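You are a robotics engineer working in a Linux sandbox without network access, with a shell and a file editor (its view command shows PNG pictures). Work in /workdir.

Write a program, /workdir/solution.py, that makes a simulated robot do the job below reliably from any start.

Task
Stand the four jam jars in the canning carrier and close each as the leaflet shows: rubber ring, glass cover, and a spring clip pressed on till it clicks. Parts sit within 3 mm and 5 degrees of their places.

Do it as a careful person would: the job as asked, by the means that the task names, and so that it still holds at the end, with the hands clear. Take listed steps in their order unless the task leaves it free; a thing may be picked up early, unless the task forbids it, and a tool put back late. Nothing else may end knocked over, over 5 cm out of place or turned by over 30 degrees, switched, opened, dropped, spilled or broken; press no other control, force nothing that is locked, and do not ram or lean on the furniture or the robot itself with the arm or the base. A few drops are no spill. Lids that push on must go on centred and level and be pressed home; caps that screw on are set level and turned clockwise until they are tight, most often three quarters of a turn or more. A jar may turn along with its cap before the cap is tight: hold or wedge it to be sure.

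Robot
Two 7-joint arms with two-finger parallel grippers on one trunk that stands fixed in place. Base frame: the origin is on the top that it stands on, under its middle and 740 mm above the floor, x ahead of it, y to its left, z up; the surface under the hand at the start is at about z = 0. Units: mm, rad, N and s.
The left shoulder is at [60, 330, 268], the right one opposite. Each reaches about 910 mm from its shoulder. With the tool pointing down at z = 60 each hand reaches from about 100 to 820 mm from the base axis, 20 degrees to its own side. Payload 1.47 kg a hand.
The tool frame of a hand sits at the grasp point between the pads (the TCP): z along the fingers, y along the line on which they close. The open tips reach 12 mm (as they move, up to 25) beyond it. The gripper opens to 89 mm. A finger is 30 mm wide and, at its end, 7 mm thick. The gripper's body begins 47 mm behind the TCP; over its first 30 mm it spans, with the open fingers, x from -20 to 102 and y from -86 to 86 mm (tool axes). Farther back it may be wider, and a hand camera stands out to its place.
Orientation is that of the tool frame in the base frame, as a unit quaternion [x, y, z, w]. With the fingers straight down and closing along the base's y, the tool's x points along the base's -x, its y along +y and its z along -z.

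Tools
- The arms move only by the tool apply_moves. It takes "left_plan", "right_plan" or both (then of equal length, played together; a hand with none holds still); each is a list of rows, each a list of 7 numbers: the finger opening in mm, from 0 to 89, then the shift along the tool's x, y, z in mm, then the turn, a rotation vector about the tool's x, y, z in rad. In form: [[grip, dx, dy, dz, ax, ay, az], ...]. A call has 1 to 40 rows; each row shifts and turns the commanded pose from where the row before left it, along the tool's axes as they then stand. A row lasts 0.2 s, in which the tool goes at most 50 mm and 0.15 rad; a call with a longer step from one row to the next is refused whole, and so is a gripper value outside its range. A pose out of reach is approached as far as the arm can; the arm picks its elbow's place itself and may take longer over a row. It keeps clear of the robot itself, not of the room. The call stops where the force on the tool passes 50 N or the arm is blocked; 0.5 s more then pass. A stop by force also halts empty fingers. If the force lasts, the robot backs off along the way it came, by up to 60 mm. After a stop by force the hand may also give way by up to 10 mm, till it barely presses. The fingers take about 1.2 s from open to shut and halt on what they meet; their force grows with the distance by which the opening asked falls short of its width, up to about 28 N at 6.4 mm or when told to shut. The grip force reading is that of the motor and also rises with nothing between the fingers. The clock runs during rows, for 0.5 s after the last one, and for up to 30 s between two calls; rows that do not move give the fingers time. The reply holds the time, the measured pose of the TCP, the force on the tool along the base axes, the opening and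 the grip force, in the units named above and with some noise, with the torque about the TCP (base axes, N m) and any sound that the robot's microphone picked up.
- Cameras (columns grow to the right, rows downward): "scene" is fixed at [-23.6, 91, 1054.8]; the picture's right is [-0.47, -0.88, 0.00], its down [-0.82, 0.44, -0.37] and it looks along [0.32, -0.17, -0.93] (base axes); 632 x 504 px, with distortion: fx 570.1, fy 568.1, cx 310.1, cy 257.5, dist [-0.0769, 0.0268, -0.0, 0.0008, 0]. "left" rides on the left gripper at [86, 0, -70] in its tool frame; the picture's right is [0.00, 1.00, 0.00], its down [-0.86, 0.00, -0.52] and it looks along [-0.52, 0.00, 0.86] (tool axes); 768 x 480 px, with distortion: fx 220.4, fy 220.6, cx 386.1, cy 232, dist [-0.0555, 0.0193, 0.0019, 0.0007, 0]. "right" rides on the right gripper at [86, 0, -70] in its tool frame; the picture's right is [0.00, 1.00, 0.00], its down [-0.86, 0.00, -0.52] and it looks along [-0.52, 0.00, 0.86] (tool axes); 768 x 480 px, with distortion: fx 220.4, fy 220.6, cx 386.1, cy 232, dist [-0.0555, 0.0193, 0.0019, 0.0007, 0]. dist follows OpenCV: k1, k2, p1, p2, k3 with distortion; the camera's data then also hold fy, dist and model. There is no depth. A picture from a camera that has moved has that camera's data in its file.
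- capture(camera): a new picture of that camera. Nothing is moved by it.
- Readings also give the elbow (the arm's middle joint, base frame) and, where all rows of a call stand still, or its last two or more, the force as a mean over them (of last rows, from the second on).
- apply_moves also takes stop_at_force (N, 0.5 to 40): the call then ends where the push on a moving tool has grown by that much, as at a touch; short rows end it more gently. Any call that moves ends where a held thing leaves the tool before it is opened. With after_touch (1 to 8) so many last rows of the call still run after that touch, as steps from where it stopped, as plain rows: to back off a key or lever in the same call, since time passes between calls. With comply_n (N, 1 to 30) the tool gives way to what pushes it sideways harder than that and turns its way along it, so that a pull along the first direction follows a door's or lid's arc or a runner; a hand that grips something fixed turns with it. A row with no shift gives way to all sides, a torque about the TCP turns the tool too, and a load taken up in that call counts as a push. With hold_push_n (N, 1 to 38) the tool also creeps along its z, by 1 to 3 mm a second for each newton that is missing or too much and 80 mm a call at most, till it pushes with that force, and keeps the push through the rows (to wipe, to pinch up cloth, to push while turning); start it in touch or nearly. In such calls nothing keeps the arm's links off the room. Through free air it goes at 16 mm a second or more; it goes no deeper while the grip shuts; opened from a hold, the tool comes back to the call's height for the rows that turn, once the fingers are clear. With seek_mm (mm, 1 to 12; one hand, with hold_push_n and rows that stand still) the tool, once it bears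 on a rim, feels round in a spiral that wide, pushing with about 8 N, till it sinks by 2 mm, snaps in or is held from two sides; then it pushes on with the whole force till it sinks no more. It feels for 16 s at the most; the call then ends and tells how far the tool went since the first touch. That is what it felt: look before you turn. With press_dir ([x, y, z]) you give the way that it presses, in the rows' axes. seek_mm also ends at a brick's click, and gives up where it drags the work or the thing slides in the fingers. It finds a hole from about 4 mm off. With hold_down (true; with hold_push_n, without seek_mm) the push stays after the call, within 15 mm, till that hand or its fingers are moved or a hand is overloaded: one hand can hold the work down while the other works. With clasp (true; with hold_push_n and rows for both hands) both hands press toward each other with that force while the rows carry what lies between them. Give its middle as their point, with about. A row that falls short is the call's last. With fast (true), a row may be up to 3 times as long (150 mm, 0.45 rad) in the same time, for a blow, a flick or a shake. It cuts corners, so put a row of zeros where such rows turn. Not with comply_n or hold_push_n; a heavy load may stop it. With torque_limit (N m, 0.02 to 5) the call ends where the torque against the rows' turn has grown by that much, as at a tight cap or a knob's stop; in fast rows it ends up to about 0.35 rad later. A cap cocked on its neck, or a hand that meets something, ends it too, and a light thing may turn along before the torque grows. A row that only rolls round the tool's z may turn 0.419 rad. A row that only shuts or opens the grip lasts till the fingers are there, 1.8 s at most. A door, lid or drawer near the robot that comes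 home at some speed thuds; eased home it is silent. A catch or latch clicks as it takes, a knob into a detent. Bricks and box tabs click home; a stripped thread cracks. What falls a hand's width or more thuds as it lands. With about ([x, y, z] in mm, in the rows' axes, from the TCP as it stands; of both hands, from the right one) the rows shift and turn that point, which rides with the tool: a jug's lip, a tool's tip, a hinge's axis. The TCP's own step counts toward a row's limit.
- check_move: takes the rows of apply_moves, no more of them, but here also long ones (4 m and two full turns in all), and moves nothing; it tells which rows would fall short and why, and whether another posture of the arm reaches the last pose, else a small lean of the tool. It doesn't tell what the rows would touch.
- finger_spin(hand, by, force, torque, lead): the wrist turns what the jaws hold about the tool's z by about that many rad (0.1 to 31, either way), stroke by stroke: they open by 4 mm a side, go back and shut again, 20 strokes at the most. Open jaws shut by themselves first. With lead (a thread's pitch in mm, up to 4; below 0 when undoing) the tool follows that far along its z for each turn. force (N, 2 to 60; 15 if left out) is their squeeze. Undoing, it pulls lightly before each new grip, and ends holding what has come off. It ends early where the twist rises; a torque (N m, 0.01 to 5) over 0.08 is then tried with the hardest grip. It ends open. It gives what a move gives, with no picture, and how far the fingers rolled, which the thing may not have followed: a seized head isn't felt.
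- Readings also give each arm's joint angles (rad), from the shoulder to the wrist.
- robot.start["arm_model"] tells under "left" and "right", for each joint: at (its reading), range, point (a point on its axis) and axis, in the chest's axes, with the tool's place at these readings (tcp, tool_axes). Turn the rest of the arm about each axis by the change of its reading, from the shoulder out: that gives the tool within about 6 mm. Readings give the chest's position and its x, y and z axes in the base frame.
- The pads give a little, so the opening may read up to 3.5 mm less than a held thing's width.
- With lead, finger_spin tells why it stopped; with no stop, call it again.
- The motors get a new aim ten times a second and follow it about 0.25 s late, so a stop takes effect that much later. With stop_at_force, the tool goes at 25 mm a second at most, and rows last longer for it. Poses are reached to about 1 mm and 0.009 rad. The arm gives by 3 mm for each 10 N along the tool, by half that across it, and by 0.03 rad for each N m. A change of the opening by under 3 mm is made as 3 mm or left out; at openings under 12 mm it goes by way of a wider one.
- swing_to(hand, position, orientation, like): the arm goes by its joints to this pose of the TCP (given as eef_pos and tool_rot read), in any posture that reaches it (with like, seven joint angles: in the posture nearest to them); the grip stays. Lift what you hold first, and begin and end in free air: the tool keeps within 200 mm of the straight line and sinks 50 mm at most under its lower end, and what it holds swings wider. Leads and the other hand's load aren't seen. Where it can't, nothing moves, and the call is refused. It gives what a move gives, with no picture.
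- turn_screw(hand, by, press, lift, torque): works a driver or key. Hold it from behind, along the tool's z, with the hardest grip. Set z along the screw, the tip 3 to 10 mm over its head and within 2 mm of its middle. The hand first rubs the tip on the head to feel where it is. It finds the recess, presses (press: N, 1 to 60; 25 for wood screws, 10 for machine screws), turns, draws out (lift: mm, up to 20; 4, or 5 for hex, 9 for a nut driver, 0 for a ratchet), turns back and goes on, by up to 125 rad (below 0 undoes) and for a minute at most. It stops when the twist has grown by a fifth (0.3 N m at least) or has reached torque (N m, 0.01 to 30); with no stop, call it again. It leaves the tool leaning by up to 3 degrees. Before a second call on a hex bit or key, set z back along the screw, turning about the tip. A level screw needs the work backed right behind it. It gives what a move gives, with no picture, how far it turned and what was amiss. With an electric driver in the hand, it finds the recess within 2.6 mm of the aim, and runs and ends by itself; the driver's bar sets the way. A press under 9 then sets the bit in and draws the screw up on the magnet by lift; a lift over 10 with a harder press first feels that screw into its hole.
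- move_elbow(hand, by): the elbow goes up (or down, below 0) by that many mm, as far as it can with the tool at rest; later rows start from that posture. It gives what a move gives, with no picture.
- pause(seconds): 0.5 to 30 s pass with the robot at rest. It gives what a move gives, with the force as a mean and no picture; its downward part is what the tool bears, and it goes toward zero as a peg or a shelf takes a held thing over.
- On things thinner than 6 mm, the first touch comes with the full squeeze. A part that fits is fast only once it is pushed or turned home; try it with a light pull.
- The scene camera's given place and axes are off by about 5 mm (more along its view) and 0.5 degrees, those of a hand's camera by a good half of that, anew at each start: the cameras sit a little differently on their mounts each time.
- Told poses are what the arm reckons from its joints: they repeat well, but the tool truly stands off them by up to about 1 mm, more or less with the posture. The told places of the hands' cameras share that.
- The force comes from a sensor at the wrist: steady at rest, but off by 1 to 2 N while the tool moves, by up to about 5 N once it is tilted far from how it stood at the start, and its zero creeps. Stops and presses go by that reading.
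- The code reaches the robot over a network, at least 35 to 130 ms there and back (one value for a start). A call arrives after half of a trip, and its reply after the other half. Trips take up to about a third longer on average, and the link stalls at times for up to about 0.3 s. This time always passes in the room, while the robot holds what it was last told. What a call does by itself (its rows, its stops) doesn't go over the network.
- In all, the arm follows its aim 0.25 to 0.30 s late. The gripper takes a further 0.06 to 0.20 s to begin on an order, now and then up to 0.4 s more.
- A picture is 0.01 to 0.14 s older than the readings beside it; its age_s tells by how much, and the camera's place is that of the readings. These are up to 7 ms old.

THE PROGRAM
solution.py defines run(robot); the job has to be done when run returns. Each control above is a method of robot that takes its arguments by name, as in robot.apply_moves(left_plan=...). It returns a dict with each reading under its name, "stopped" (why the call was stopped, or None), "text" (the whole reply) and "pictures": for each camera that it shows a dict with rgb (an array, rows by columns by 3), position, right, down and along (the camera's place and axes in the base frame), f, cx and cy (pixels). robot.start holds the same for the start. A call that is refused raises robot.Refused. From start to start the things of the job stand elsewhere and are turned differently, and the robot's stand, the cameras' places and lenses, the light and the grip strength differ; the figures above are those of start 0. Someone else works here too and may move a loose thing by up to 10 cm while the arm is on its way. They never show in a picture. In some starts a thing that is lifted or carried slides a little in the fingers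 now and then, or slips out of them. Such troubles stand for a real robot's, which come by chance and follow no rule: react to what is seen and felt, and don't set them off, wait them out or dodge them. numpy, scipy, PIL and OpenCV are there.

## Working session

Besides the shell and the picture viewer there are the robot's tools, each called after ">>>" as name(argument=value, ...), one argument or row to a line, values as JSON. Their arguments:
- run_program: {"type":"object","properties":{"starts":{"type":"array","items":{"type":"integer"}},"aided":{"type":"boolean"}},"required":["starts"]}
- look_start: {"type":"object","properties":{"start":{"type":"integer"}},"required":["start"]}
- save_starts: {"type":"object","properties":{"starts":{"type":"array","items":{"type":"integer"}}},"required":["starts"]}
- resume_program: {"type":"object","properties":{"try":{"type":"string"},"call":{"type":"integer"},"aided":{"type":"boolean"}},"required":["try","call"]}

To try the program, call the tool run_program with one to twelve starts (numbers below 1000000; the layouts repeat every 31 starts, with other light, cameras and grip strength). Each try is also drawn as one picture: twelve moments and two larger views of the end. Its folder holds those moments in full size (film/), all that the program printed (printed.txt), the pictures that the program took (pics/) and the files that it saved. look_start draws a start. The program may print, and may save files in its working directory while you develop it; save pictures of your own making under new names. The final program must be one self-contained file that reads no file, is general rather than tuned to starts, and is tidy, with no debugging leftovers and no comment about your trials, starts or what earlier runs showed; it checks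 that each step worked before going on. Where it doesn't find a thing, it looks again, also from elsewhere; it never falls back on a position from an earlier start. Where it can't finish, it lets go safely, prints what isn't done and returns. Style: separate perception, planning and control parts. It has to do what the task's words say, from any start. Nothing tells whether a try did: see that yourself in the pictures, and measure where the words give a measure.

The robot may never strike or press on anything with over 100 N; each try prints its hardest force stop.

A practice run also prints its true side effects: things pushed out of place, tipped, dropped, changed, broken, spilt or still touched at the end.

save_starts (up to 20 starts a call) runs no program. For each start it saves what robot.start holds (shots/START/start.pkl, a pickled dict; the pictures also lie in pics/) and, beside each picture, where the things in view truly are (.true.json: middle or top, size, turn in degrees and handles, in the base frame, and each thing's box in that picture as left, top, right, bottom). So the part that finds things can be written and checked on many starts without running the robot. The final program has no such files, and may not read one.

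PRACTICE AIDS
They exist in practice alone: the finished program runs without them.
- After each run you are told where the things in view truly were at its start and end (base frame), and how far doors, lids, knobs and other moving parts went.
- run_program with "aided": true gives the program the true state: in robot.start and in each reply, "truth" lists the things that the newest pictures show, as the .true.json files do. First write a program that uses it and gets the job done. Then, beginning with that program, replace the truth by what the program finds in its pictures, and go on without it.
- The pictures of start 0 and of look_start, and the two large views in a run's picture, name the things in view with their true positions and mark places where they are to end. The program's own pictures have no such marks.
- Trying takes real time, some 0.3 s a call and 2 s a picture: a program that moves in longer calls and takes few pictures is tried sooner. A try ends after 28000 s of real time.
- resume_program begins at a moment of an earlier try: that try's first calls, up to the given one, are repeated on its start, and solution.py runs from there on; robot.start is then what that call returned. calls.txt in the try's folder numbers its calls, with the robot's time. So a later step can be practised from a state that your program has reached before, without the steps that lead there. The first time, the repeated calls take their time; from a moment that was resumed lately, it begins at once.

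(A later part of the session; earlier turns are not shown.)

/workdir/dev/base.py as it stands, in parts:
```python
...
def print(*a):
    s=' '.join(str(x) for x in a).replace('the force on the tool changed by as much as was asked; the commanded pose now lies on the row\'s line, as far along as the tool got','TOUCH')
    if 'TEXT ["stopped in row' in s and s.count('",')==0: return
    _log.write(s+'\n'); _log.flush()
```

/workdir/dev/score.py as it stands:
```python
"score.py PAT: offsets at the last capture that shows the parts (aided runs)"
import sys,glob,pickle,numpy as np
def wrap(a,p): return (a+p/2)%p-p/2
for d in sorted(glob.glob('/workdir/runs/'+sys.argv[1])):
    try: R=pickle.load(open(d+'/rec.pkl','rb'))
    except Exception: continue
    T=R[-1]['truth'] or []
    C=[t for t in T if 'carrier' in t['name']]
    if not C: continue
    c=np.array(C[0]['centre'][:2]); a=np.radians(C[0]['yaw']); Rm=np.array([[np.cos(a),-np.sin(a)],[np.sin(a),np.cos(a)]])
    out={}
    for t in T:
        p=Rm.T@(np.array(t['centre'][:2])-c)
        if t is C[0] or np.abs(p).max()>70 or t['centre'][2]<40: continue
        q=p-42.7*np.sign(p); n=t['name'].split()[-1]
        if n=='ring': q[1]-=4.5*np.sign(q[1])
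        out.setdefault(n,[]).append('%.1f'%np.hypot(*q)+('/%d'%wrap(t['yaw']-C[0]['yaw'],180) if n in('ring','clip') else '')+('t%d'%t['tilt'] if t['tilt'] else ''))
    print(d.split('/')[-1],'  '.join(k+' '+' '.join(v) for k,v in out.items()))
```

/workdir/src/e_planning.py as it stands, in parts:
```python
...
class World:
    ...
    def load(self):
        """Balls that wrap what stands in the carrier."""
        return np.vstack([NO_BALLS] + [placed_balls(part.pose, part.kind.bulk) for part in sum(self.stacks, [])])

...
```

>>> run_program(
  starts=[106,107,110,111,112,113,114,117],
  aided=true,
)

```text
start 106: the program ran to its end; ended at 1045 s after 866 calls; force stops 0; side effects: none; picture: runs/025_start106/film.png
truly, at the start (base frame, mm): canning carrier middle [177.0, -25.0, 33.0], turned 79.0 degrees; fresh jam jar middle [120.0, 223.0, 38.0], turned 40.0 degrees; rubber sealing ring middle [230.0, -205.0, 17.0], turned -90.0 degrees; glass cover middle [277.0, 211.0, 6.0], turned 46.0 degrees; fresh jam jar middle [158.0, 389.0, 38.0], turned -18.0 degrees; rubber sealing ring middle [232.0, -286.0, 17.0], turned -90.0 degrees; glass cover middle [420.0, 356.0, 6.0], turned -124.0 degrees; fresh jam jar middle [449.0, 158.0, 38.0], turned -142.0 degrees; rubber sealing ring middle [323.0, -207.0, 17.0], turned -90.0 degrees; glass cover middle [303.0, 407.0, 6.0], turned 150.0 degrees; fresh jam jar middle [388.0, 261.0, 38.0], turned 106.0 degrees; rubber sealing ring middle [320.0, -295.0, 17.0], turned -90.0 degrees; glass cover middle [438.0, 12.0, 6.0], turned 63.0 degrees; spring clip middle [325.0, -421.0, 7.0], turned -46.0 degrees; spring clip middle [366.0, -95.0, 7.0], turned -67.0 degrees; spring clip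 middle [437.0, -322.0, 7.0], turned 71.0 degrees
truly, at the end (base frame, mm): canning carrier middle [177.0, -25.0, 33.0], turned 79.0 degrees; fresh jam jar middle [211.0, -76.0, 43.0], turned 133.0 degrees; rubber sealing ring middle [216.0, -77.0, 75.0], turned 73.0 degrees; glass cover middle [228.0, 8.0, 82.0], turned 21.0 degrees; fresh jam jar middle [142.0, 25.0, 43.0], turned -110.0 degrees; rubber sealing ring middle [131.0, -62.0, 75.0], turned 78.0 degrees; glass cover middle [142.0, 24.0, 82.0], turned 90.0 degrees; fresh jam jar middle [127.0, -61.0, 43.0], turned 177.0 degrees; rubber sealing ring middle [147.0, 24.0, 75.0], turned 80.0 degrees; glass cover middle [127.0, -61.0, 82.0], turned 80.0 degrees; fresh jam jar middle [227.0, 8.0, 43.0], turned 67.0 degrees; rubber sealing ring middle [231.0, 7.0, 75.0], turned 79.0 degrees; glass cover middle [211.0, -76.0, 82.0], turned 46.0 degrees; spring clip middle [227.0, 8.0, 82.0], turned 80.0 degrees; spring clip middle [142.0, 25.0, 82.0], turned -101.0 degrees; spring clip middle [211.0, -76.0, 82.0], turned 78.0 degrees

start 107: the program ran to its end; ended at 1538 s after 1151 calls; force stops 0; side effects: none; picture: runs/025_start107/film.png
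truly, at the start (base frame, mm): canning carrier middle [275.0, -152.0, 33.0], turned -148.0 degrees; fresh jam jar middle [251.0, 185.0, 38.0], turned -84.0 degrees; rubber sealing ring middle [289.0, -372.0, 17.0], turned -87.0 degrees; glass cover middle [243.0, 41.0, 6.0], turned -47.0 degrees; fresh jam jar middle [381.0, 208.0, 38.0], turned -150.0 degrees; rubber sealing ring middle [280.0, -445.0, 17.0], turned -90.0 degrees; glass cover middle [127.0, 116.0, 6.0], turned -138.0 degrees; fresh jam jar middle [469.0, -74.0, 38.0], turned -65.0 degrees; rubber sealing ring middle [370.0, -355.0, 17.0], turned -90.0 degrees; glass cover middle [516.0, 194.0, 6.0], turned 97.0 degrees; fresh jam jar middle [517.0, -234.0, 38.0], turned -171.0 degrees; rubber sealing ring middle [371.0, -442.0, 17.0], turned -93.0 degrees; glass cover middle [356.0, 72.0, 6.0], turned -90.0 degrees; spring clip middle [137.0, -410.0, 7.0], turned -120.0 degrees; spring clip middle [390.0, -637.0, 7.0], turned 159.0 degrees; spring clip middle [509.0, -342.0, 7.0], turned -143.0 degrees
truly, at the end (base frame, mm): canning carrier middle [332.0, -196.0, 33.0], turned -147.0 degrees; fresh jam jar middle [321.0, -256.0, 43.0], turned -66.0 degrees; rubber sealing ring middle [319.0, -252.0, 75.0], turned -146.0 degrees; glass cover middle [322.0, -256.0, 82.0], turned -117.0 degrees; fresh jam jar middle [393.0, -208.0, 43.0], turned 137.0 degrees; rubber sealing ring middle [343.0, -132.0, 75.0], turned -148.0 degrees; glass cover middle [345.0, -135.0, 82.0], turned -135.0 degrees; fresh jam jar middle [274.0, -183.0, 43.0], turned -122.0 degrees; rubber sealing ring middle [391.0, -205.0, 75.0], turned -146.0 degrees; glass cover middle [274.0, -182.0, 82.0], turned 128.0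 degrees; fresh jam jar middle [345.0, -136.0, 43.0], turned -153.0 degrees; rubber sealing ring middle [271.0, -179.0, 75.0], turned -147.0 degrees; glass cover middle [394.0, -208.0, 82.0], turned -162.0 degrees; spring clip middle [274.0, -183.0, 82.0], turned 33.0 degrees; spring clip middle [321.0, -256.0, 82.0], turned -147.0 degrees; spring clip middle [393.0, -208.0, 82.0], turned -147.0 degrees

start 110: the program ran to its end; ended at 1054 s after 811 calls; force stops 0; side effects: none; picture: runs/025_start110/film.png
truly, at the start (base frame, mm): canning carrier middle [360.0, -159.0, 33.0], turned -91.0 degrees; fresh jam jar middle [221.0, 102.0, 38.0], turned 57.0 degrees; rubber sealing ring middle [233.0, -320.0, 17.0], turned -87.0 degrees; glass cover middle [375.0, 145.0, 6.0], turned -126.0 degrees; fresh jam jar middle [517.0, 272.0, 38.0], turned 174.0 degrees; rubber sealing ring middle [230.0, -395.0, 17.0], turned -90.0 degrees; glass cover middle [498.0, 120.0, 6.0], turned 25.0 degrees; fresh jam jar middle [395.0, 34.0, 38.0], turned -25.0 degrees; rubber sealing ring middle [320.0, -305.0, 17.0], turned -90.0 degrees; glass cover middle [388.0, 235.0, 6.0], turned 90.0 degrees; fresh jam jar middle [171.0, 258.0, 38.0], turned 113.0 degrees; rubber sealing ring middle [320.0, -380.0, 17.0], turned -88.0 degrees; glass cover middle [204.0, -69.0, 6.0], turned 76.0 degrees; spring clip middle [64.0, -498.0, 7.0], turned 156.0 degrees; spring clip middle [482.0, -320.0, 7.0], turned 114.0 degrees; spring clip middle [515.0, -200.0, 7.0], turned 49.0 degrees
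truly, at the end (base frame, mm): canning carrier middle [360.0, -159.0, 33.0], turned -91.0 degrees; fresh jam jar middle [405.0, -118.0, 43.0], turned 77.0 degrees; rubber sealing ring middle [400.0, -118.0, 75.0], turned -91.0 degrees; glass cover middle [405.0, -119.0, 82.0], turned -143.0 degrees; fresh jam jar middle [317.0, -115.0, 43.0], turned 38.0 degrees; rubber sealing ring middle [313.0, -115.0, 75.0], turned -91.0 degrees; glass cover middle [402.0, -205.0, 82.0], turned 24.0 degrees; fresh jam jar middle [317.0, -202.0, 43.0], turned -41.0 degrees; rubber sealing ring middle [397.0, -205.0, 75.0], turned -90.0 degrees; glass cover middle [408.0, -156.0, 32.0], turned 1.0 degrees; fresh jam jar middle [402.0, -204.0, 43.0], turned 157.0 degrees; rubber sealing ring middle [312.0, -201.0, 75.0], turned -91.0 degrees; glass cover middle [317.0, -203.0, 82.0], turned 104.0 degrees; spring clip middle [64.0, -498.0, 7.0], turned 156.0 degrees; spring clip middle [482.0, -320.0, 7.0], turned 114.0 degrees; spring clip middle [515.0, -200.0, 7.0], turned 49.0 degrees
Not done, because no cover was found that can be brought to its place. Not in place: 1 of the covers, 4 of the clips.

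start 111: the program ran to its end; ended at 1127 s after 912 calls; force stops 0; side effects: none; picture: runs/025_start111/film.png
truly, at the start (base frame, mm): canning carrier middle [266.0, -163.0, 33.0], turned -179.0 degrees; fresh jam jar middle [447.0, 25.0, 38.0], turned -85.0 degrees; rubber sealing ring middle [280.0, -355.0, 17.0], turned -90.0 degrees; glass cover middle [218.0, 16.0, 6.0], turned -75.0 degrees; fresh jam jar middle [417.0, 163.0, 38.0], turned 89.0 degrees; rubber sealing ring middle [280.0, -445.0, 17.0], turned -90.0 degrees; glass cover middle [383.0, 307.0, 6.0], turned 98.0 degrees; fresh jam jar middle [539.0, 31.0, 38.0], turned -100.0 degrees; rubber sealing ring middle [372.0, -369.0, 17.0], turned -92.0 degrees; glass cover middle [548.0, -151.0, 6.0], turned -41.0 degrees; fresh jam jar middle [451.0, -144.0, 38.0], turned -75.0 degrees; rubber sealing ring middle [370.0, -445.0, 17.0], turned -90.0 degrees; glass cover middle [242.0, 134.0, 6.0], turned -78.0 degrees; spring clip middle [477.0, -630.0, 7.0], turned 93.0 degrees; spring clip middle [113.0, -465.0, 7.0], turned 54.0 degrees; spring clip middle [527.0, -430.0, 7.0], turned 29.0 degrees
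truly, at the end (base frame, mm): canning carrier middle [266.0, -163.0, 33.0], turned -179.0 degrees; fresh jam jar middle [311.0, -205.0, 43.0], turned -84.0 degrees; rubber sealing ring middle [224.0, -212.0, 75.0], turned 2.0 degrees; glass cover middle [221.0, -122.0, 82.0], turned -88.0 degrees; fresh jam jar middle [224.0, -206.0, 43.0], turned 60.0 degrees; rubber sealing ring middle [221.0, -126.0, 75.0], turned -1.0 degrees; glass cover middle [312.0, -205.0, 82.0], turned 55.0 degrees; fresh jam jar middle [307.0, -120.0, 43.0], turned -127.0 degrees; rubber sealing ring middle [311.0, -210.0, 75.0], turned -1.0 degrees; glass cover middle [225.0, -206.0, 82.0], turned -40.0 degrees; fresh jam jar middle [221.0, -121.0, 43.0], turned -59.0 degrees; rubber sealing ring middle [307.0, -125.0, 75.0], turned 1.0 degrees; glass cover middle [308.0, -120.0, 82.0], turned -106.0 degrees; spring clip middle [221.0, -121.0, 82.0], turned 2.0 degrees; spring clip middle [307.0, -120.0, 82.0], turned -179.0 degrees; spring clip middle [224.0, -206.0, 82.0], turned 1.0 degrees

start 112: the program ran to its end; ended at 1712 s after 1240 calls; force stops 0; side effects: none; picture: runs/025_start112/film.png
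truly, at the start (base frame, mm): canning carrier middle [416.0, -176.0, 33.0], turned -23.0 degrees; fresh jam jar middle [213.0, 291.0, 38.0], turned 113.0 degrees; rubber sealing ring middle [289.0, -354.0, 17.0], turned -88.0 degrees; glass cover middle [161.0, -80.0, 6.0], turned -157.0 degrees; fresh jam jar middle [340.0, 292.0, 38.0], turned 26.0 degrees; rubber sealing ring middle [280.0, -445.0, 17.0], turned -90.0 degrees; glass cover middle [220.0, 210.0, 6.0], turned -6.0 degrees; fresh jam jar middle [488.0, 215.0, 38.0], turned -46.0 degrees; rubber sealing ring middle [370.0, -355.0, 17.0], turned -90.0 degrees; glass cover middle [287.0, 21.0, 6.0], turned -5.0 degrees; fresh jam jar middle [408.0, 32.0, 38.0], turned 40.0 degrees; rubber sealing ring middle [370.0, -434.0, 17.0], turned -92.0 degrees; glass cover middle [163.0, 50.0, 6.0], turned -178.0 degrees; spring clip middle [225.0, -245.0, 7.0], turned 16.0 degrees; spring clip middle [131.0, -488.0, 7.0], turned 14.0 degrees; spring clip middle [553.0, -478.0, 7.0], turned -91.0 degrees
truly, at the end (base frame, mm): canning carrier middle [416.0, -176.0, 33.0], turned -23.0 degrees; fresh jam jar middle [395.0, -120.0, 43.0], turned 118.0 degrees; rubber sealing ring middle [359.0, -202.0, 75.0], turned -24.0 degrees; glass cover middle [441.0, -233.0, 82.0], turned 149.0 degrees; fresh jam jar middle [440.0, -233.0, 43.0], turned 63.0 degrees; rubber sealing ring middle [472.0, -157.0, 75.0], turned -23.0 degrees; glass cover middle [360.0, -197.0, 82.0], turned -59.0 degrees; fresh jam jar middle [474.0, -154.0, 43.0], turned -85.0 degrees; rubber sealing ring middle [439.0, -238.0, 75.0], turned -23.0 degrees; glass cover middle [475.0, -154.0, 82.0], turned -44.0 degrees; fresh jam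 jar middle [360.0, -197.0, 43.0], turned 2.0 degrees; rubber sealing ring middle [394.0, -124.0, 75.0], turned -23.0 degrees; glass cover middle [396.0, -120.0, 82.0], turned 126.0 degrees; spring clip middle [360.0, -197.0, 82.0], turned -23.0 degrees; spring clip middle [474.0, -154.0, 82.0], turned -23.0 degrees; spring clip middle [395.0, -120.0, 82.0], turned -23.0 degrees

start 113: the program ran to its end; ended at 1117 s after 885 calls; force stops 0; side effects: none; picture: runs/025_start113/film.png
truly, at the start (base frame, mm): canning carrier middle [271.0, -209.0, 33.0], turned 5.0 degrees; fresh jam jar middle [206.0, 212.0, 38.0], turned 13.0 degrees; rubber sealing ring middle [281.0, -464.0, 17.0], turned -89.0 degrees; glass cover middle [435.0, -185.0, 6.0], turned -27.0 degrees; fresh jam jar middle [71.0, -149.0, 38.0], turned -75.0 degrees; rubber sealing ring middle [280.0, -545.0, 17.0], turned -90.0 degrees; glass cover middle [308.0, 77.0, 6.0], turned -139.0 degrees; fresh jam jar middle [592.0, 20.0, 38.0], turned -72.0 degrees; rubber sealing ring middle [370.0, -455.0, 17.0], turned -90.0 degrees; glass cover middle [337.0, -372.0, 6.0], turned 126.0 degrees; fresh jam jar middle [454.0, -44.0, 38.0], turned 17.0 degrees; rubber sealing ring middle [370.0, -545.0, 17.0], turned -90.0 degrees; glass cover middle [442.0, 149.0, 6.0], turned -107.0 degrees; spring clip middle [127.0, -671.0, 7.0], turned -16.0 degrees; spring clip middle [372.0, -700.0, 7.0], turned 151.0 degrees; spring clip middle [533.0, -260.0, 7.0], turned 126.0 degrees
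truly, at the end (base frame, mm): canning carrier middle [271.0, -210.0, 33.0], turned 5.0 degrees; fresh jam jar middle [318.0, -250.0, 43.0], turned -43.0 degrees; rubber sealing ring middle [312.0, -168.0, 75.0], turned 5.0 degrees; glass cover middle [312.0, -164.0, 82.0], turned 8.0 degrees; fresh jam jar middle [225.0, -171.0, 43.0], turned -145.0 degrees; rubber sealing ring middle [319.0, -255.0, 75.0], turned 6.0 degrees; glass cover middle [225.0, -172.0, 82.0], turned -149.0 degrees; fresh jam jar middle [232.0, -256.0, 43.0], turned -98.0 degrees; glass cover middle [232.0, -257.0, 82.0], turned -109.0 degrees; fresh jam jar middle [311.0, -163.0, 43.0], turned 6.0 degrees; rubber sealing ring middle [233.0, -261.0, 75.0], turned 6.0 degrees; glass cover middle [319.0, -250.0, 82.0], turned -103.0 degrees; spring clip middle [311.0, -163.0, 82.0], turned 5.0 degrees; spring clip middle [232.0, -256.0, 82.0], turned 4.0 degrees; spring clip middle [318.0, -250.0, 82.0], turned 4.0 degrees; spring clip middle [225.0, -171.0, 82.0], turned 5.0 degrees

start 114: the program ran to its end; ended at 905 s after 753 calls; force stops 0; side effects: none; picture: runs/025_start114/film.png
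truly, at the start (base frame, mm): canning carrier middle [271.0, -4.0, 33.0], turned -18.0 degrees; fresh jam jar middle [434.0, 203.0, 38.0], turned 29.0 degrees; rubber sealing ring middle [287.0, -264.0, 17.0], turned -98.0 degrees; glass cover middle [440.0, 429.0, 6.0], turned -9.0 degrees; fresh jam jar middle [534.0, 249.0, 38.0], turned -76.0 degrees; rubber sealing ring middle [288.0, -344.0, 17.0], turned -90.0 degrees; glass cover middle [230.0, 165.0, 6.0], turned 2.0 degrees; fresh jam jar middle [527.0, 140.0, 38.0], turned 112.0 degrees; rubber sealing ring middle [370.0, -255.0, 17.0], turned -90.0 degrees; glass cover middle [298.0, 284.0, 6.0], turned -86.0 degrees; fresh jam jar middle [494.0, -206.0, 38.0], turned -159.0 degrees; rubber sealing ring middle [370.0, -330.0, 17.0], turned -86.0 degrees; glass cover middle [215.0, 326.0, 6.0], turned -164.0 degrees; spring clip middle [492.0, -507.0, 7.0], turned 83.0 degrees; spring clip middle [500.0, -342.0, 7.0], turned -164.0 degrees; spring clip middle [303.0, -448.0, 7.0], turned -17.0 degrees
truly, at the end (base frame, mm): canning carrier middle [271.0, -3.0, 33.0], turned -18.0 degrees; fresh jam jar middle [325.0, 26.0, 43.0], turned -5.0 degrees; rubber sealing ring middle [217.0, -25.0, 75.0], turned 164.0 degrees; glass cover middle [325.0, 25.0, 82.0], turned -87.0 degrees; fresh jam jar middle [216.0, -30.0, 43.0], turned -124.0 degrees; rubber sealing ring middle [245.0, 56.0, 75.0], turned 162.0 degrees; glass cover middle [299.0, -57.0, 82.0], turned -45.0 degrees; fresh jam jar middle [299.0, -56.0, 43.0], turned 153.0 degrees; rubber sealing ring middle [300.0, -51.0, 75.0], turned 160.0 degrees; glass cover middle [216.0, -29.0, 82.0], turned -39.0 degrees; fresh jam jar middle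 [244.0, 52.0, 43.0], turned -87.0 degrees; rubber sealing ring middle [327.0, 29.0, 75.0], turned 163.0 degrees; glass cover middle [244.0, 51.0, 82.0], turned -139.0 degrees; spring clip middle [325.0, 26.0, 82.0], turned 162.0 degrees; spring clip middle [216.0, -30.0, 82.0], turned 162.0 degrees; spring clip middle [244.0, 52.0, 82.0], turned 162.0 degrees

start 117: the program ran to its end; ended at 1341 s after 1027 calls; force stops 0; side effects: none; picture: runs/025_start117/film.png
truly, at the start (base frame, mm): canning carrier middle [222.0, 49.0, 33.0], turned 93.0 degrees; fresh jam jar middle [264.0, 527.0, 38.0], turned 71.0 degrees; rubber sealing ring middle [284.0, -162.0, 17.0], turned -86.0 degrees; glass cover middle [544.0, 210.0, 6.0], turned -102.0 degrees; fresh jam jar middle [326.0, 427.0, 38.0], turned 162.0 degrees; rubber sealing ring middle [280.0, -245.0, 17.0], turned -90.0 degrees; glass cover middle [200.0, 324.0, 6.0], turned -85.0 degrees; fresh jam jar middle [545.0, 343.0, 38.0], turned -176.0 degrees; rubber sealing ring middle [370.0, -166.0, 17.0], turned -91.0 degrees; glass cover middle [497.0, 89.0, 6.0], turned -33.0 degrees; fresh jam jar middle [403.0, 224.0, 38.0], turned -133.0 degrees; rubber sealing ring middle [370.0, -245.0, 17.0], turned -90.0 degrees; glass cover middle [330.0, 333.0, 6.0], turned -120.0 degrees; spring clip middle [514.0, -188.0, 7.0], turned 160.0 degrees; spring clip middle [521.0, -321.0, 7.0], turned -130.0 degrees; spring clip middle [442.0, -366.0, 7.0], turned 91.0 degrees
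truly, at the end (base frame, mm): canning carrier middle [223.0, 49.0, 33.0], turned 93.0 degrees; fresh jam jar middle [182.0, 6.0, 43.0], turned -47.0 degrees; rubber sealing ring middle [173.0, 92.0, 75.0], turned -89.0 degrees; glass cover middle [183.0, 6.0, 82.0], turned -99.0 degrees; fresh jam jar middle [268.0, 9.0, 43.0], turned 14.0 degrees; rubber sealing ring middle [264.0, 10.0, 75.0], turned -88.0 degrees; glass cover middle [177.0, 92.0, 82.0], turned -68.0 degrees; fresh jam jar middle [264.0, 95.0, 43.0], turned 141.0 degrees; glass cover middle [269.0, 10.0, 82.0], turned -46.0 degrees; fresh jam jar middle [177.0, 91.0, 43.0], turned 125.0 degrees; rubber sealing ring middle [260.0, 96.0, 75.0], turned -88.0 degrees; glass cover middle [265.0, 96.0, 82.0], turned -162.0 degrees; spring clip middle [264.0, 95.0, 82.0], turned -88.0 degrees; spring clip middle [268.0, 9.0, 82.0], turned -88.0 degrees; spring clip middle [177.0, 91.0, 82.0], turned -88.0 degrees; spring clip middle [182.0, 6.0, 82.0], turned -88.0 degrees
```

```bash
cd /workdir && ./ov '025*' | sed -E 's/[0-9]+ swing_to REFUSED it found no way there; /REF/g' | cut -c1-1500; python3 dev/score.py '025*'
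```

```text
025_start106 ('1045.2', '2689') jaL jaL jaR15 jaL30 <341 ex jar[159,387]->nothing> <342 a jar is not where it was seen> jaR15 ok1.4 riR8 h6.4 riR20 h6.2 riR8 riL8 coL coL ok1.5 coL ok1.7 coL ok1.9 clR55> clL P25 clR55> clL P12 clL55> clL P19 clL> clL55> clL P26 END
025_start107 ('1537.6', '3570') jaR h15.9 ok1.9 jaL jaL jaL riR20 h6.5 riR20 h6.4 riR8 h6.3 riR8 h6.0 h1.8 coR ok1.9 coR coR h1.1 coR <1080 ASKEW cover> coR ok1.4 clR55> clR P20 clR55> clR <1351 a clip slipped out of the fingers> <1424 ex clip[433,-553]->clip> clR <1442 a clip slipped out of the fingers> <1515 ex upturned_clip[460,-576]->upturned_clip> clR> clR55> clR P23 clR30> clR55> clR P18 clUR> clR55> clR P24 END
025_start110 ('1053.7', '2435') jaL jaL <173 ex jar[223,102]->nothing> <174 a jar is not where it was seen> jaL ok1.6 jaL ok2.1 jaR h15.8 riL8 h5.8 h4.4 h6.0 h6.1 riL8 h5.9 <684 ASKEW ring> riL20 riR8 h5.9 ok1.5 riR20 h6.2 ok1.7 coR <931 a cover slipped out of the fingers> <1018 short> <1073 short> coL ok1.5 coL ok1.8 coL ok <1260 NOMOVE []> <1350 short> <1351 NOMOVE []> <1352 no cover was found that can be brought to it> END
025_start111 ('1126.8', '2801') jaL jaL jaL <249 ex jar[449,-143]->nothing> <250 a jar is not where it was seen> jaR ok1.6 jaR riR8 oka-3 riR8 riR8 oka-2 riR20 ok1.7 coR ok1.6 coR <857 ASKEW cover> coL coL coL clR55> clL P12 clR55> clL P12 clL> clL55> <1411 REF> clL P22 clR30> clL55> clR P23 END
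025_start112 ('1711.5', '3723') <94 ex upturned_clip[682,-804]->upturned_clip> <112 ex lying_clip[552,-479]->lying_clip> jaR jaL jaL jaL riR8 ok2.0 riR8 ok1.6 riR20 h5.6 riR8 h5.8 coR coR coR coR ok1.8 clR55> clR P24 clL> clR55> clL P25 clR15> clR55> clR P22 clUR30> <1542 the fingers missed a clip> <1616 ex upturned_clip[675,-803]->upturned_clip> clUR30> <1633 the fingers missed a clip> <1707 ex upturned_clip[634,-802]->upturned_clip> clUR15> <1724 the fingers missed a clip> <1798 ex upturned_clip[615,-806]->upturned_clip> clUR15> <1815 the fingers missed a clip> <1876 ex upturned_clip[560,-804]->upturned_clip> clUR> <1893 the fingers missed a clip> <1954 ex upturned_clip[559,-804]->upturned_clip> clUR> <1971 the fingers missed a clip> <2036 ex upturned_clip[564,-805]->upturned_clip> <2054 ex lying_clip[364,-609]->lying_clip> clR55> clR P26 END
025_start113 ('1116.8', '2698') <87 ex clip[571,-875]->clip> jaR jaL jaL jaL <358 ex jar[82,-148]->jar> <359 a jar is not quite where it was seen> jaL riR8 riR20 riR8 riR20 ok1.4 coR ok1.6 coR coR coR15 clR55> clR P17 clR55> clR P17 clR> clR55> clR P22 <1411 NOMOVE [('clip', [579.0, -899.0])]> clR55> clL P19 END
025_start114 ('905.1', '2353') jaL jaL ok1.5 jaL jaL riL20 riL20 riL8 riR8 coR coR coR coL clL55> clL P16 clL55> clL P21 clR55> clL P17 clR55> clL P10 END
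025_start117 ('1341.4', '3276') jaL jaL ok1.4 jaL <252 ex jar[404,225]->nothing> <253 a jar is not where it was seen> jaL jaL riL8 riL20 riL8 riL8 h5.5 coL coL coL coR clR55> clL <1090 a clip slipped out of the fingers> clL P27 clL55> clL P13 clR> clL55> <1490 REF> clL P23 clR> <1632 a clip slipped out of the fingers> clR> clL55> clL P24 END
025_start106 jar 1.0 1.2 1.2 0.8  ring 1.4/-6 1.4/-1 0.7/1 1.0/0  cover 1.2 1.6 2.5 1.0  clip 0.8/1 1.2/0 1.0/-1
025_start107 jar 1.8 2.0 1.2 1.7  ring 2.1/1 2.2/0 2.4/1 0.8/0  cover 2.7 2.4 1.2 3.0  clip 1.2/0 1.8/0 2.0/0
025_start110 jar 1.8 1.2 1.1 1.6  ring 1.5/0 0.7/0 2.7/1 0.1/0  cover 2.5 2.6 2.1
025_start111 jar 1.6 0.4 1.0 1.6  ring 1.1/1 1.7/-2 1.6/-2 1.4/0  cover 1.8 2.6 1.0 0.4  clip 1.6/1 1.0/0 0.4/0
025_start112 jar 1.6 1.7 2.1 1.6  ring 0.8/-1 1.8/0 2.8/0 2.4/0  cover 2.6 1.6 3.1 2.6  clip 1.6/0 2.1/0 1.6/-1
025_start113 jar 2.3 0.9 0.8 1.2  ring 2.0/0 3.0/1 1.6/0 1.3/0  cover 2.5 1.8 1.9 2.8  clip 1.2/-1 0.8/-1 2.3/-1
025_start114 jar 1.6 1.3 1.0 1.3  ring 2.0/2 0.9/0 1.5/-2 0.9/1  cover 1.3 0.6 1.9 0.5  clip 4.7/0 1.3/0 1.3/0
025_start117 jar 1.0 0.4 1.3 1.9  ring 2.9/-2 0.9/-1 2.1/-1 2.6/-1  cover 2.3 2.8 1.8 2.7  clip 1.3/-1 0.4/-1 1.9/-1
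```

```bash
cd /workdir && cat > dev/t_turn.py <<'EOF'
"how the rings turn after they were placed"
import sys,glob,pickle,re,numpy as np
def wrap(a,p): return (a+p/2)%p-p/2
for d in sorted(sum((glob.glob('/workdir/runs/'+p) for p in sys.argv[1:]),[])):
    R=pickle.load(open(d+'/rec.pkl','rb')); H={}
    for r in R:
        T=r['truth'] or []; C=[t for t in T if 'carrier' in t['name']]
        if not C: continue
        c=np.array(C[0]['centre'][:2]); a=np.radians(C[0]['yaw']); Rm=np.array([[np.cos(a),-np.sin(a)],[np.sin(a),np.cos(a)]])
        for t in T:
            p=Rm.T@(np.array(t['centre'][:2])-c)
            if 'sealing' in t['name'] and abs(t['centre'][2]-75)<2 and np.abs(p).max()<60:
                on=lambda n,z:any(n in u['name'] and abs(u['centre'][2]-z)<2 and np.linalg.norm(np.array(u['centre'][:2])-t['centre'][:2])<9 for u in T)
                J=min([u for u in T if 'jam' in u['name']],key=lambda u:np.linalg.norm(np.array(u['centre'][:2])-t['centre'][:2]))
                st='clip' if on('clip',82) else 'cover' if on('cover',82) else 'ring'
                h=H.setdefault(tuple(np.sign(p)),[]); e=(int(wrap(t['yaw']-C[0]['yaw'],180)),int(J['yaw']))
                if not h or h[-1][1]!=e: h.append((r['n'],e,st))
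    print(d.split('/')[-1],' | '.join(' '.join('%s%d@%d(j%d)'%(st[:2],e[0],n,wrap(e[1]-h[0][1][1],360)) for n,e,st in h) for h in H.values() if max(e[0] for _,e,_ in h)-min(e[0] for _,e,_ in h)>=2))
EOF
python3 dev/t_turn.py '02[2-5]*' | awk 'NF>1' | cut -c1-260; python3 dev/t_bias.py '025*'
```

```text
023_start68 ri-1@322(j0) co-3@588(j0)
023_start69 ri-1@301(j0) cl1@732(j2)
023_start85 ri-4@292(j0) ri0@326(j-1)
024_start115 ri1@439(j0) co2@559(j1) co4@905(j1)
024_start116 ri0@373(j0) co-1@457(j0) cl1@821(j1)
025_start106 ri0@427(j0) co-1@539(j-1) cl-6@769(j-2)
025_start114 ri0@248(j0) co0@400(j1) co3@429(j0) cl2@536(j0)
025_start117 ri-1@339(j0) cl-2@580(j0) co-3@660(j-2) cl-1@701(j0)
            nominal  | to jar | hand err | support err | hand-support | after-support | nudges
('cover', 0) 32
   mean [ 1.14  0.4   0.41  0.09  0.04  0.19  0.7  -0.06 -0.66  0.24 -0.2   0.06  1.  ]
   std  [1.28 1.09 0.66 0.74 0.72 0.83 0.78 0.86 0.67 0.64 0.78 0.75 0.  ]
('cover', 15) 1
   mean [-0.8   1.75 -0.11  1.41 -0.22  0.98  0.19  0.23 -0.42  0.75  0.    0.    1.  ]
   std  [0. 0. 0. 0. 0. 0. 0. 0. 0. 0. 0. 0. 0.]
('jar', 0) 30
   mean [ 0.13 -0.16  0.    0.    0.37 -0.12  0.49 -0.19 -0.12  0.07 -0.22  0.13  1.07]
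   std  [0.99 0.77 0.   0.   0.67 0.69 0.79 0.74 0.48 0.65 0.65 0.61 0.25]
('jar', 15) 2
   mean [-1.23 -0.85  0.    0.    0.76 -0.93  0.02 -0.47  0.74 -0.46  0.12 -0.35  1.  ]
   std  [0.64 0.36 0.   0.   0.42 0.08 0.01 0.25 0.41 0.33 0.58 0.14 0.  ]
('ring', False) 21
   mean [-0.03  0.16 -0.25 -0.27  0.72  0.13  0.09  0.04  0.63  0.1   0.93  0.06  1.52]
   std  [1.25 1.23 0.66 0.55 0.57 0.7  0.78 0.84 0.71 0.52 0.66 0.64 0.91]
('ring', True) 12
   mean [-0.38  0.07 -0.16 -0.03  0.69  0.01  0.33  0.05  0.36 -0.04  0.58 -0.02  1.42]
   std  [0.97 1.22 0.52 0.61 0.67 1.   0.91 0.8  0.67 0.54 0.71 0.61 0.49]
```

```bash
cd /workdir && python3 - <<'EOF'
import pickle,numpy as np,glob
Q=[]
for d in sorted(glob.glob('runs/02[2-5]*')):
    R=pickle.load(open(d+'/rec.pkl','rb')); T=R[-1]['truth'] or []; C=[t for t in T if 'carrier' in t['name']]
    if not C: continue
    c=np.array(C[0]['centre'][:2]); a=np.radians(C[0]['yaw']); Rm=np.array([[np.cos(a),-np.sin(a)],[np.sin(a),np.cos(a)]])
    for t in T:
        p=Rm.T@(np.array(t['centre'][:2])-c)
        if 'jam' in t['name'] and np.abs(p).max()<50: Q.append(np.r_[np.abs(p),Rm@(p-42.7*np.sign(p))])
Q=np.array(Q); print(len(Q),Q.mean(0),Q.std(0))
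R=pickle.load(open('runs/025_start106/rec.pkl','rb')); last=None
for r in R:
    T=[t for t in r['truth'] or [] if np.hypot(t['centre'][0]-212,t['centre'][1]+76)<12 and t['centre'][2]>40]
    s=[(t['name'].split()[-1],t['centre'],t['yaw'],t['tilt']) for t in T]
    if s!=last and s and r['n']>530: print(r['n'],s)
    if s: last=s
EOF
grep -n -E 'MOVE.*seat|PRESS' runs/025_start106/log.txt | tail -8 | cut -c1-120
```

```text
126 [43.07617536 42.94609712  0.06024423 -0.04458066] [0.8596005  0.9320363  0.95424343 0.9452402 ]
539 [('jar', [211.0, -76.0, 43.0], 134.0, 0), ('ring', [214.0, -77.0, 75.0], 78.0, 0), ('cover', [211.0, -77.0, 82.0], 52.0, 0)]
666 [('jar', [211.0, -76.0, 43.0], 134.0, 0), ('ring', [214.0, -77.0, 75.0], 78.0, 0), ('cover', [211.0, -77.0, 82.0], 52.0, 0), ('clip', [211.0, -76.0, 155.0], 79.0, 0)]
668 [('jar', [211.0, -76.0, 43.0], 134.0, 0), ('ring', [214.0, -77.0, 75.0], 78.0, 0), ('cover', [211.0, -77.0, 82.0], 52.0, 0), ('clip', [211.0, -77.0, 119.0], 79.0, 0)]
699 [('jar', [211.0, -77.0, 43.0], 134.0, 0), ('ring', [215.0, -77.0, 75.0], 78.0, 0), ('cover', [212.0, -77.0, 82.0], 52.0, 0), ('clip', [211.0, -77.0, 82.0], 79.0, 0)]
769 [('jar', [211.0, -76.0, 43.0], 133.0, 0), ('ring', [216.0, -77.0, 75.0], 73.0, 0), ('cover', [211.0, -76.0, 82.0], 46.0, 0), ('clip', [211.0, -76.0, 82.0], 78.0, 0)]
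1061:MOVE left clip [310.0, 120.0, 0.0] -> seat [227.0, 8.0, 63.0] tilt 0 w 21.6 cost 1.69 cpu 0.1
1160:PRESS True max 24.8
1213:MOVE left clip [309.0, 121.0, 0.0] -> seat [211.0, -77.0, 63.0] tilt 0 w 21.6 cost 1.72 cpu 0.05
1305:PRESS True max 12.4
1354:MOVE left clip [414.0, 314.0, 0.0] -> seat [142.0, 24.0, 63.0] tilt 0 w 21.6 cost 0.36 cpu 0.04
1446:PRESS True max 18.6
1544:MOVE left clip [414.0, 300.0, 0.0] -> seat [128.0, -61.0, 63.0] tilt 0 w 21.6 cost 0.39 cpu 0.02
1642:PRESS True max 26.2
```

```bash
cd /workdir && ./lg 025_start106 1255 1450 125 | grep -v -E '^ (wide|tip|hand)' | awk 'NR>1' | sed -E 's/ +aim.*//' | head -140
```

```text
669 a l [210.6,-76.9,149.1] F [-0.2,0.3,0.4] w20.7
670 a l [211.2,-75.9,144.8] F [-0.2,0.3,0.3] w20.7
671 a l [210.7,-77,142.7] F [-0.1,0.5,0.2] w20.7
672 a l [210.7,-76.7,141.7] F [-0.1,0.3,0.4] w20.7
673 a l [210.4,-76.9,140.3] F [-0.1,0.3,0.3] w20.7
674 a l [211.1,-77.1,138.9] F [-0.1,0.6,0.3] w20.7
675 a l [211.3,-77.3,136.6] F [-0.3,0.4,0.3] w20.7
676 a l [211.3,-77.2,135.6] F [-0.3,0.4,0.1] w20.7
677 a l [211.2,-76.9,134.5] F [-0.2,0.5,0.3] w20.7
678 a l [211.2,-76.9,132.1] F [-0.2,0.4,0.3] w20.7
679 a l [211.3,-76.6,131] F [-0.1,0.5,0.3] w20.7
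680 a l [211.1,-76.7,129.8] F [-0.3,0.5,0.4] w20.7
681 a l [211.4,-77.1,127.4] F [-0.2,0.4,0.5] w20.7
682 a l [211.4,-77.3,126.5] F [-0.2,0.4,0.2] w20.7
683 a l [211.3,-77.1,125.3] F [-0.2,0.3,0.4] w20.7
684 a l [211.3,-76.8,122.9] F [-0.1,0.3,0.3] w20.7
685 a l [211.2,-76.8,121.8] F [-0.3,0.4,0.3] w20.7
686 a l [211.3,-76.8,120.6] F [-0.1,0.4,0.3] w20.7
687 a l [211.2,-76.7,119.6] F [-0.3,0.3,0.3] w20.7
688 a l [211.1,-76.9,118.7] F [-0.3,0.8,3.1] w20.7
HIGH clip 2.62
689 a l [211.2,-77.2,118.6] F [-0.9,2.6,6.6] w20.7
690 a l [211.2,-77.1,118.5] F [-1,2.7,9.9] w20.7
691 a l [211.3,-77,117.4] F [-1.4,4.5,12.4] w20.7 snap
692 a l [211.3,-76.6,117.4] F [-0.1,0.2,0.7] w20.4
693 a l [211.3,-76.6,117.4] F [-0.1,0.2,0.5] w20.4 
PRESS True max 12.4
694 a l [211.3,-76.6,117.4] F [-0.3,0.3,0.3] w32.5 
695 a l [211.1,-76.6,193.4] F [-0.4,0.5,0.3] w32.5
MOVE left clip [382,-87,0] -> spot [415,315,0] tilt 55 w 61 cost 10.25 cpu 2.18
696 a l [211.1,-76.7,193.1] F [-0.2,0.6,0.2] w76.4 
697 swing l [355.6,-98.7,90.7] F [-0.5,0.2,-0.5] w76.4 dq 0.01 
698 a l [355.5,-98.5,90.7] F [-0.4,0.1,-0.3] w76.4 
699 cap
 see clip s 0.41 d [1.7,-1.8,0] [0,-0.5] err [1.1,-0.2,0] yaw -0 tilt 90
700 a l [357.2,-99.8,44.4] F [-0.6,0.1,-0.1] w76.4
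701 cap
 see clip s 0.43 d [0.1,0.3,0] [0,0.5] err [1.2,-0.1,0] yaw 0 tilt 90
702 a l [357.3,-100.2,25.8] F [-0.4,0,-0.1] w76.4
703 cap
 see clip s 0.59 d [0.2,-0.3,0] [0,-0.4] err [1.4,-0.1,0] yaw -0 tilt 90
704 a l [357.4,-99.8,25.5] F [-0.3,0.1,-0.2] w61.6 
705 a l [356.9,-99.9,90.2] F [-0.2,0.1,-0.5] w61.6
706 cap
707 swing l [461.3,160,127] F [-0.4,-0.1,0.7] w61.6 dq 0.00 
708 swing l [433.2,315.8,184.8] F [0.1,1,0] w61.6 dq 0.01 
709 swing l [433.4,315,104.1] F [-0.2,0.4,0.3] w61.6 dq 0.01 
710 a l [433.7,315,104.6] F [0,0.4,0.3] w61.6 
711 cap
712 a l [433.8,314.1,33.8] F [-0.2,0.3,0.6] w61.6
713 a l [433.8,313.9,32.5] F [-0.2,0.4,0.6] w61.6
714 a l [434,313.9,31.2] F [-0.3,0.4,0.6] w61.6
715 a l [434.2,314,29.7] F [-0.2,0.5,0.7] w61.6
716 a l [434.3,313.9,29.6] F [-1,0.3,3.5] w61.6
HIGH clip 2.05
717 a l [434.4,313.7,28.3] F [-0.1,0.5,0.7] w75.6 
718 a l [433.7,313.6,102.9] F [0,0.4,0.4] w75.6
719 cap
 see clip s 0.41 d [-0.5,-0.9,0] [0,1.4] err [-1.5,0.1,-0.5] yaw 1
MOVE left clip [414,314,0] -> seat [142,24,63] tilt 0 w 21.6 cost 0.36 cpu 0.04
720 a l [433.7,313.6,102.6] F [-0.1,0.4,0.4] w31.9 
721 swing l [413.9,313.6,128.3] F [0,0.1,0.2] w31.9 dq 0.00 
722 a l [414.3,313.6,128.3] F [0.1,0.1,0] w31.9 
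723 cap
 see clip s 0.49 d [1.4,-0.2,0] [0,-1] err [-0.1,-0.1,-0.5] yaw 0
724 a l [415.5,314,68.5] F [-0.1,0.3,0.2] w31.9
725 cap
 see clip s 0.45 d [0.5,-0.8,0] [0,-0.3] err [0.4,-0.8,-0.5] yaw 0
726 a l [416.6,313.5,54] F [-0.2,0.3,0.5] w31.9
727 cap
 see clip s 0.44 d [0.5,0,0] [0,-0.3] err [0.9,-0.8,-0.5] yaw -0
728 a l [416.7,313.5,54] F [0,0.5,0.3] w20.7 
729 a l [416.7,313.6,129.1] F [0,0.5,-0.1] w20.7
730 cap
731 swing l [323.6,116.9,162.4] F [-0.1,0.2,0.1] w20.7 dq 0.02 
732 swing l [141.8,23.7,191.2] F [-0.1,0.1,0.2] w20.7 dq 0.04 
733 a l [142.2,23.7,191.2] F [-0.1,0.2,0.1] w20.7 
734 cap
 see carrier s 0.48 d [0.9,0.4,0] [0,0.1] err [0.3,-0.3,-0.5] yaw 0
 see cover s 0.32 d [-1.8,-1.2,0] [0,0] err [0.5,-0.2,0]
735 a l [143.1,25.2,153.3] F [-0.1,0.3,-0.1] w20.7
736 cap
 see carrier s 0.49 d [0,-0.1,0] [0,0] err [0.3,-0.3,-0.5] yaw 1
 see cover s 0.3 d [0,0.2,0] [0,0] err [0.4,-0.4,0]
737 a l [143.1,25,149.1] F [-0.1,0.3,0.1] w20.7
738 a l [143.2,25.1,144.1] F [-0.3,0.4,0.1] w20.7
739 a l [143.4,24.4,142.7] F [0,0.2,0.2] w20.7
740 a l [143.3,24.7,141.3] F [-0.3,0.2,0.2] w20.7
741 a l [143.3,24.9,140.2] F [-0.1,0.3,0.2] w20.7
742 a l [143.3,24.9,138.1] F [0.1,0.1,0.1] w20.7
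743 a l [143.1,25.1,137.1] F [-0.1,0.1,0.3] w20.7
744 a l [143.3,24.6,135.3] F [0,0.1,0.4] w20.7
745 a l [143.3,25.2,133.7] F [-0.1,0.4,0.1] w20.7
746 a l [143.2,25,132.3] F [0,0.2,0.5] w20.7
747 a l [143.3,24.8,131.2] F [0,0.1,0.2] w20.7
748 a l [143.3,24.8,129.3] F [0,0,0.2] w20.7
749 a l [143.4,24.9,128.2] F [-0.1,0.1,0.1] w20.7
750 a l [143.5,24.9,126.8] F [-0.1,0.4,0.3] w20.7
751 a l [143.4,24.8,125] F [-0.2,0.2,0.1] w20.7
752 a l [143.5,24.6,123.5] F [-0.1,0.2,0.2] w20.7
753 a l [143.7,24.5,121.6] F [-0.2,0.2,-0.1] w20.7
754 a l [143.5,25,120.1] F [0,0.2,0.1] w20.7
755 a l [143.5,24.8,119.6] F [0,0.3,1.6] w20.7
756 a l [143.4,24.5,119.6] F [-0.2,0.7,2.8] w20.7
HIGH clip 2.97
757 a l [143.1,23.8,119] F [-0.5,1.8,6.7] w20.4
758 a l [143.4,24.2,118.7] F [-1.6,1.5,9.9] w20.4
759 a l [143.5,24.2,118.6] F [-1.7,1.9,12.3] w20.4
760 a l [143.5,24.3,118.3] F [-1.1,1.8,16.1] w20.4
761 a l [143.3,24.9,117.6] F [-3.2,1.3,18.6] w20.4 snap
762 a l [143.4,24.9,117.7] F [-0.1,0.2,1.4] w20.4
763 a l [143.4,24.9,117.7] F [-0.1,0.3,0.5] w20.4 
PRESS True max 18.6
764 a l [143.4,24.9,117.7] F [-0.1,0.3,0.2] w32.5 
765 a l [143.4,24.8,192.7] F [-0.1,0.2,0] w32.5
MOVE left clip [434,-110,0] -> spot [385,-15,0] tilt 0 w 61 cost 5.49 cpu 21.16
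```

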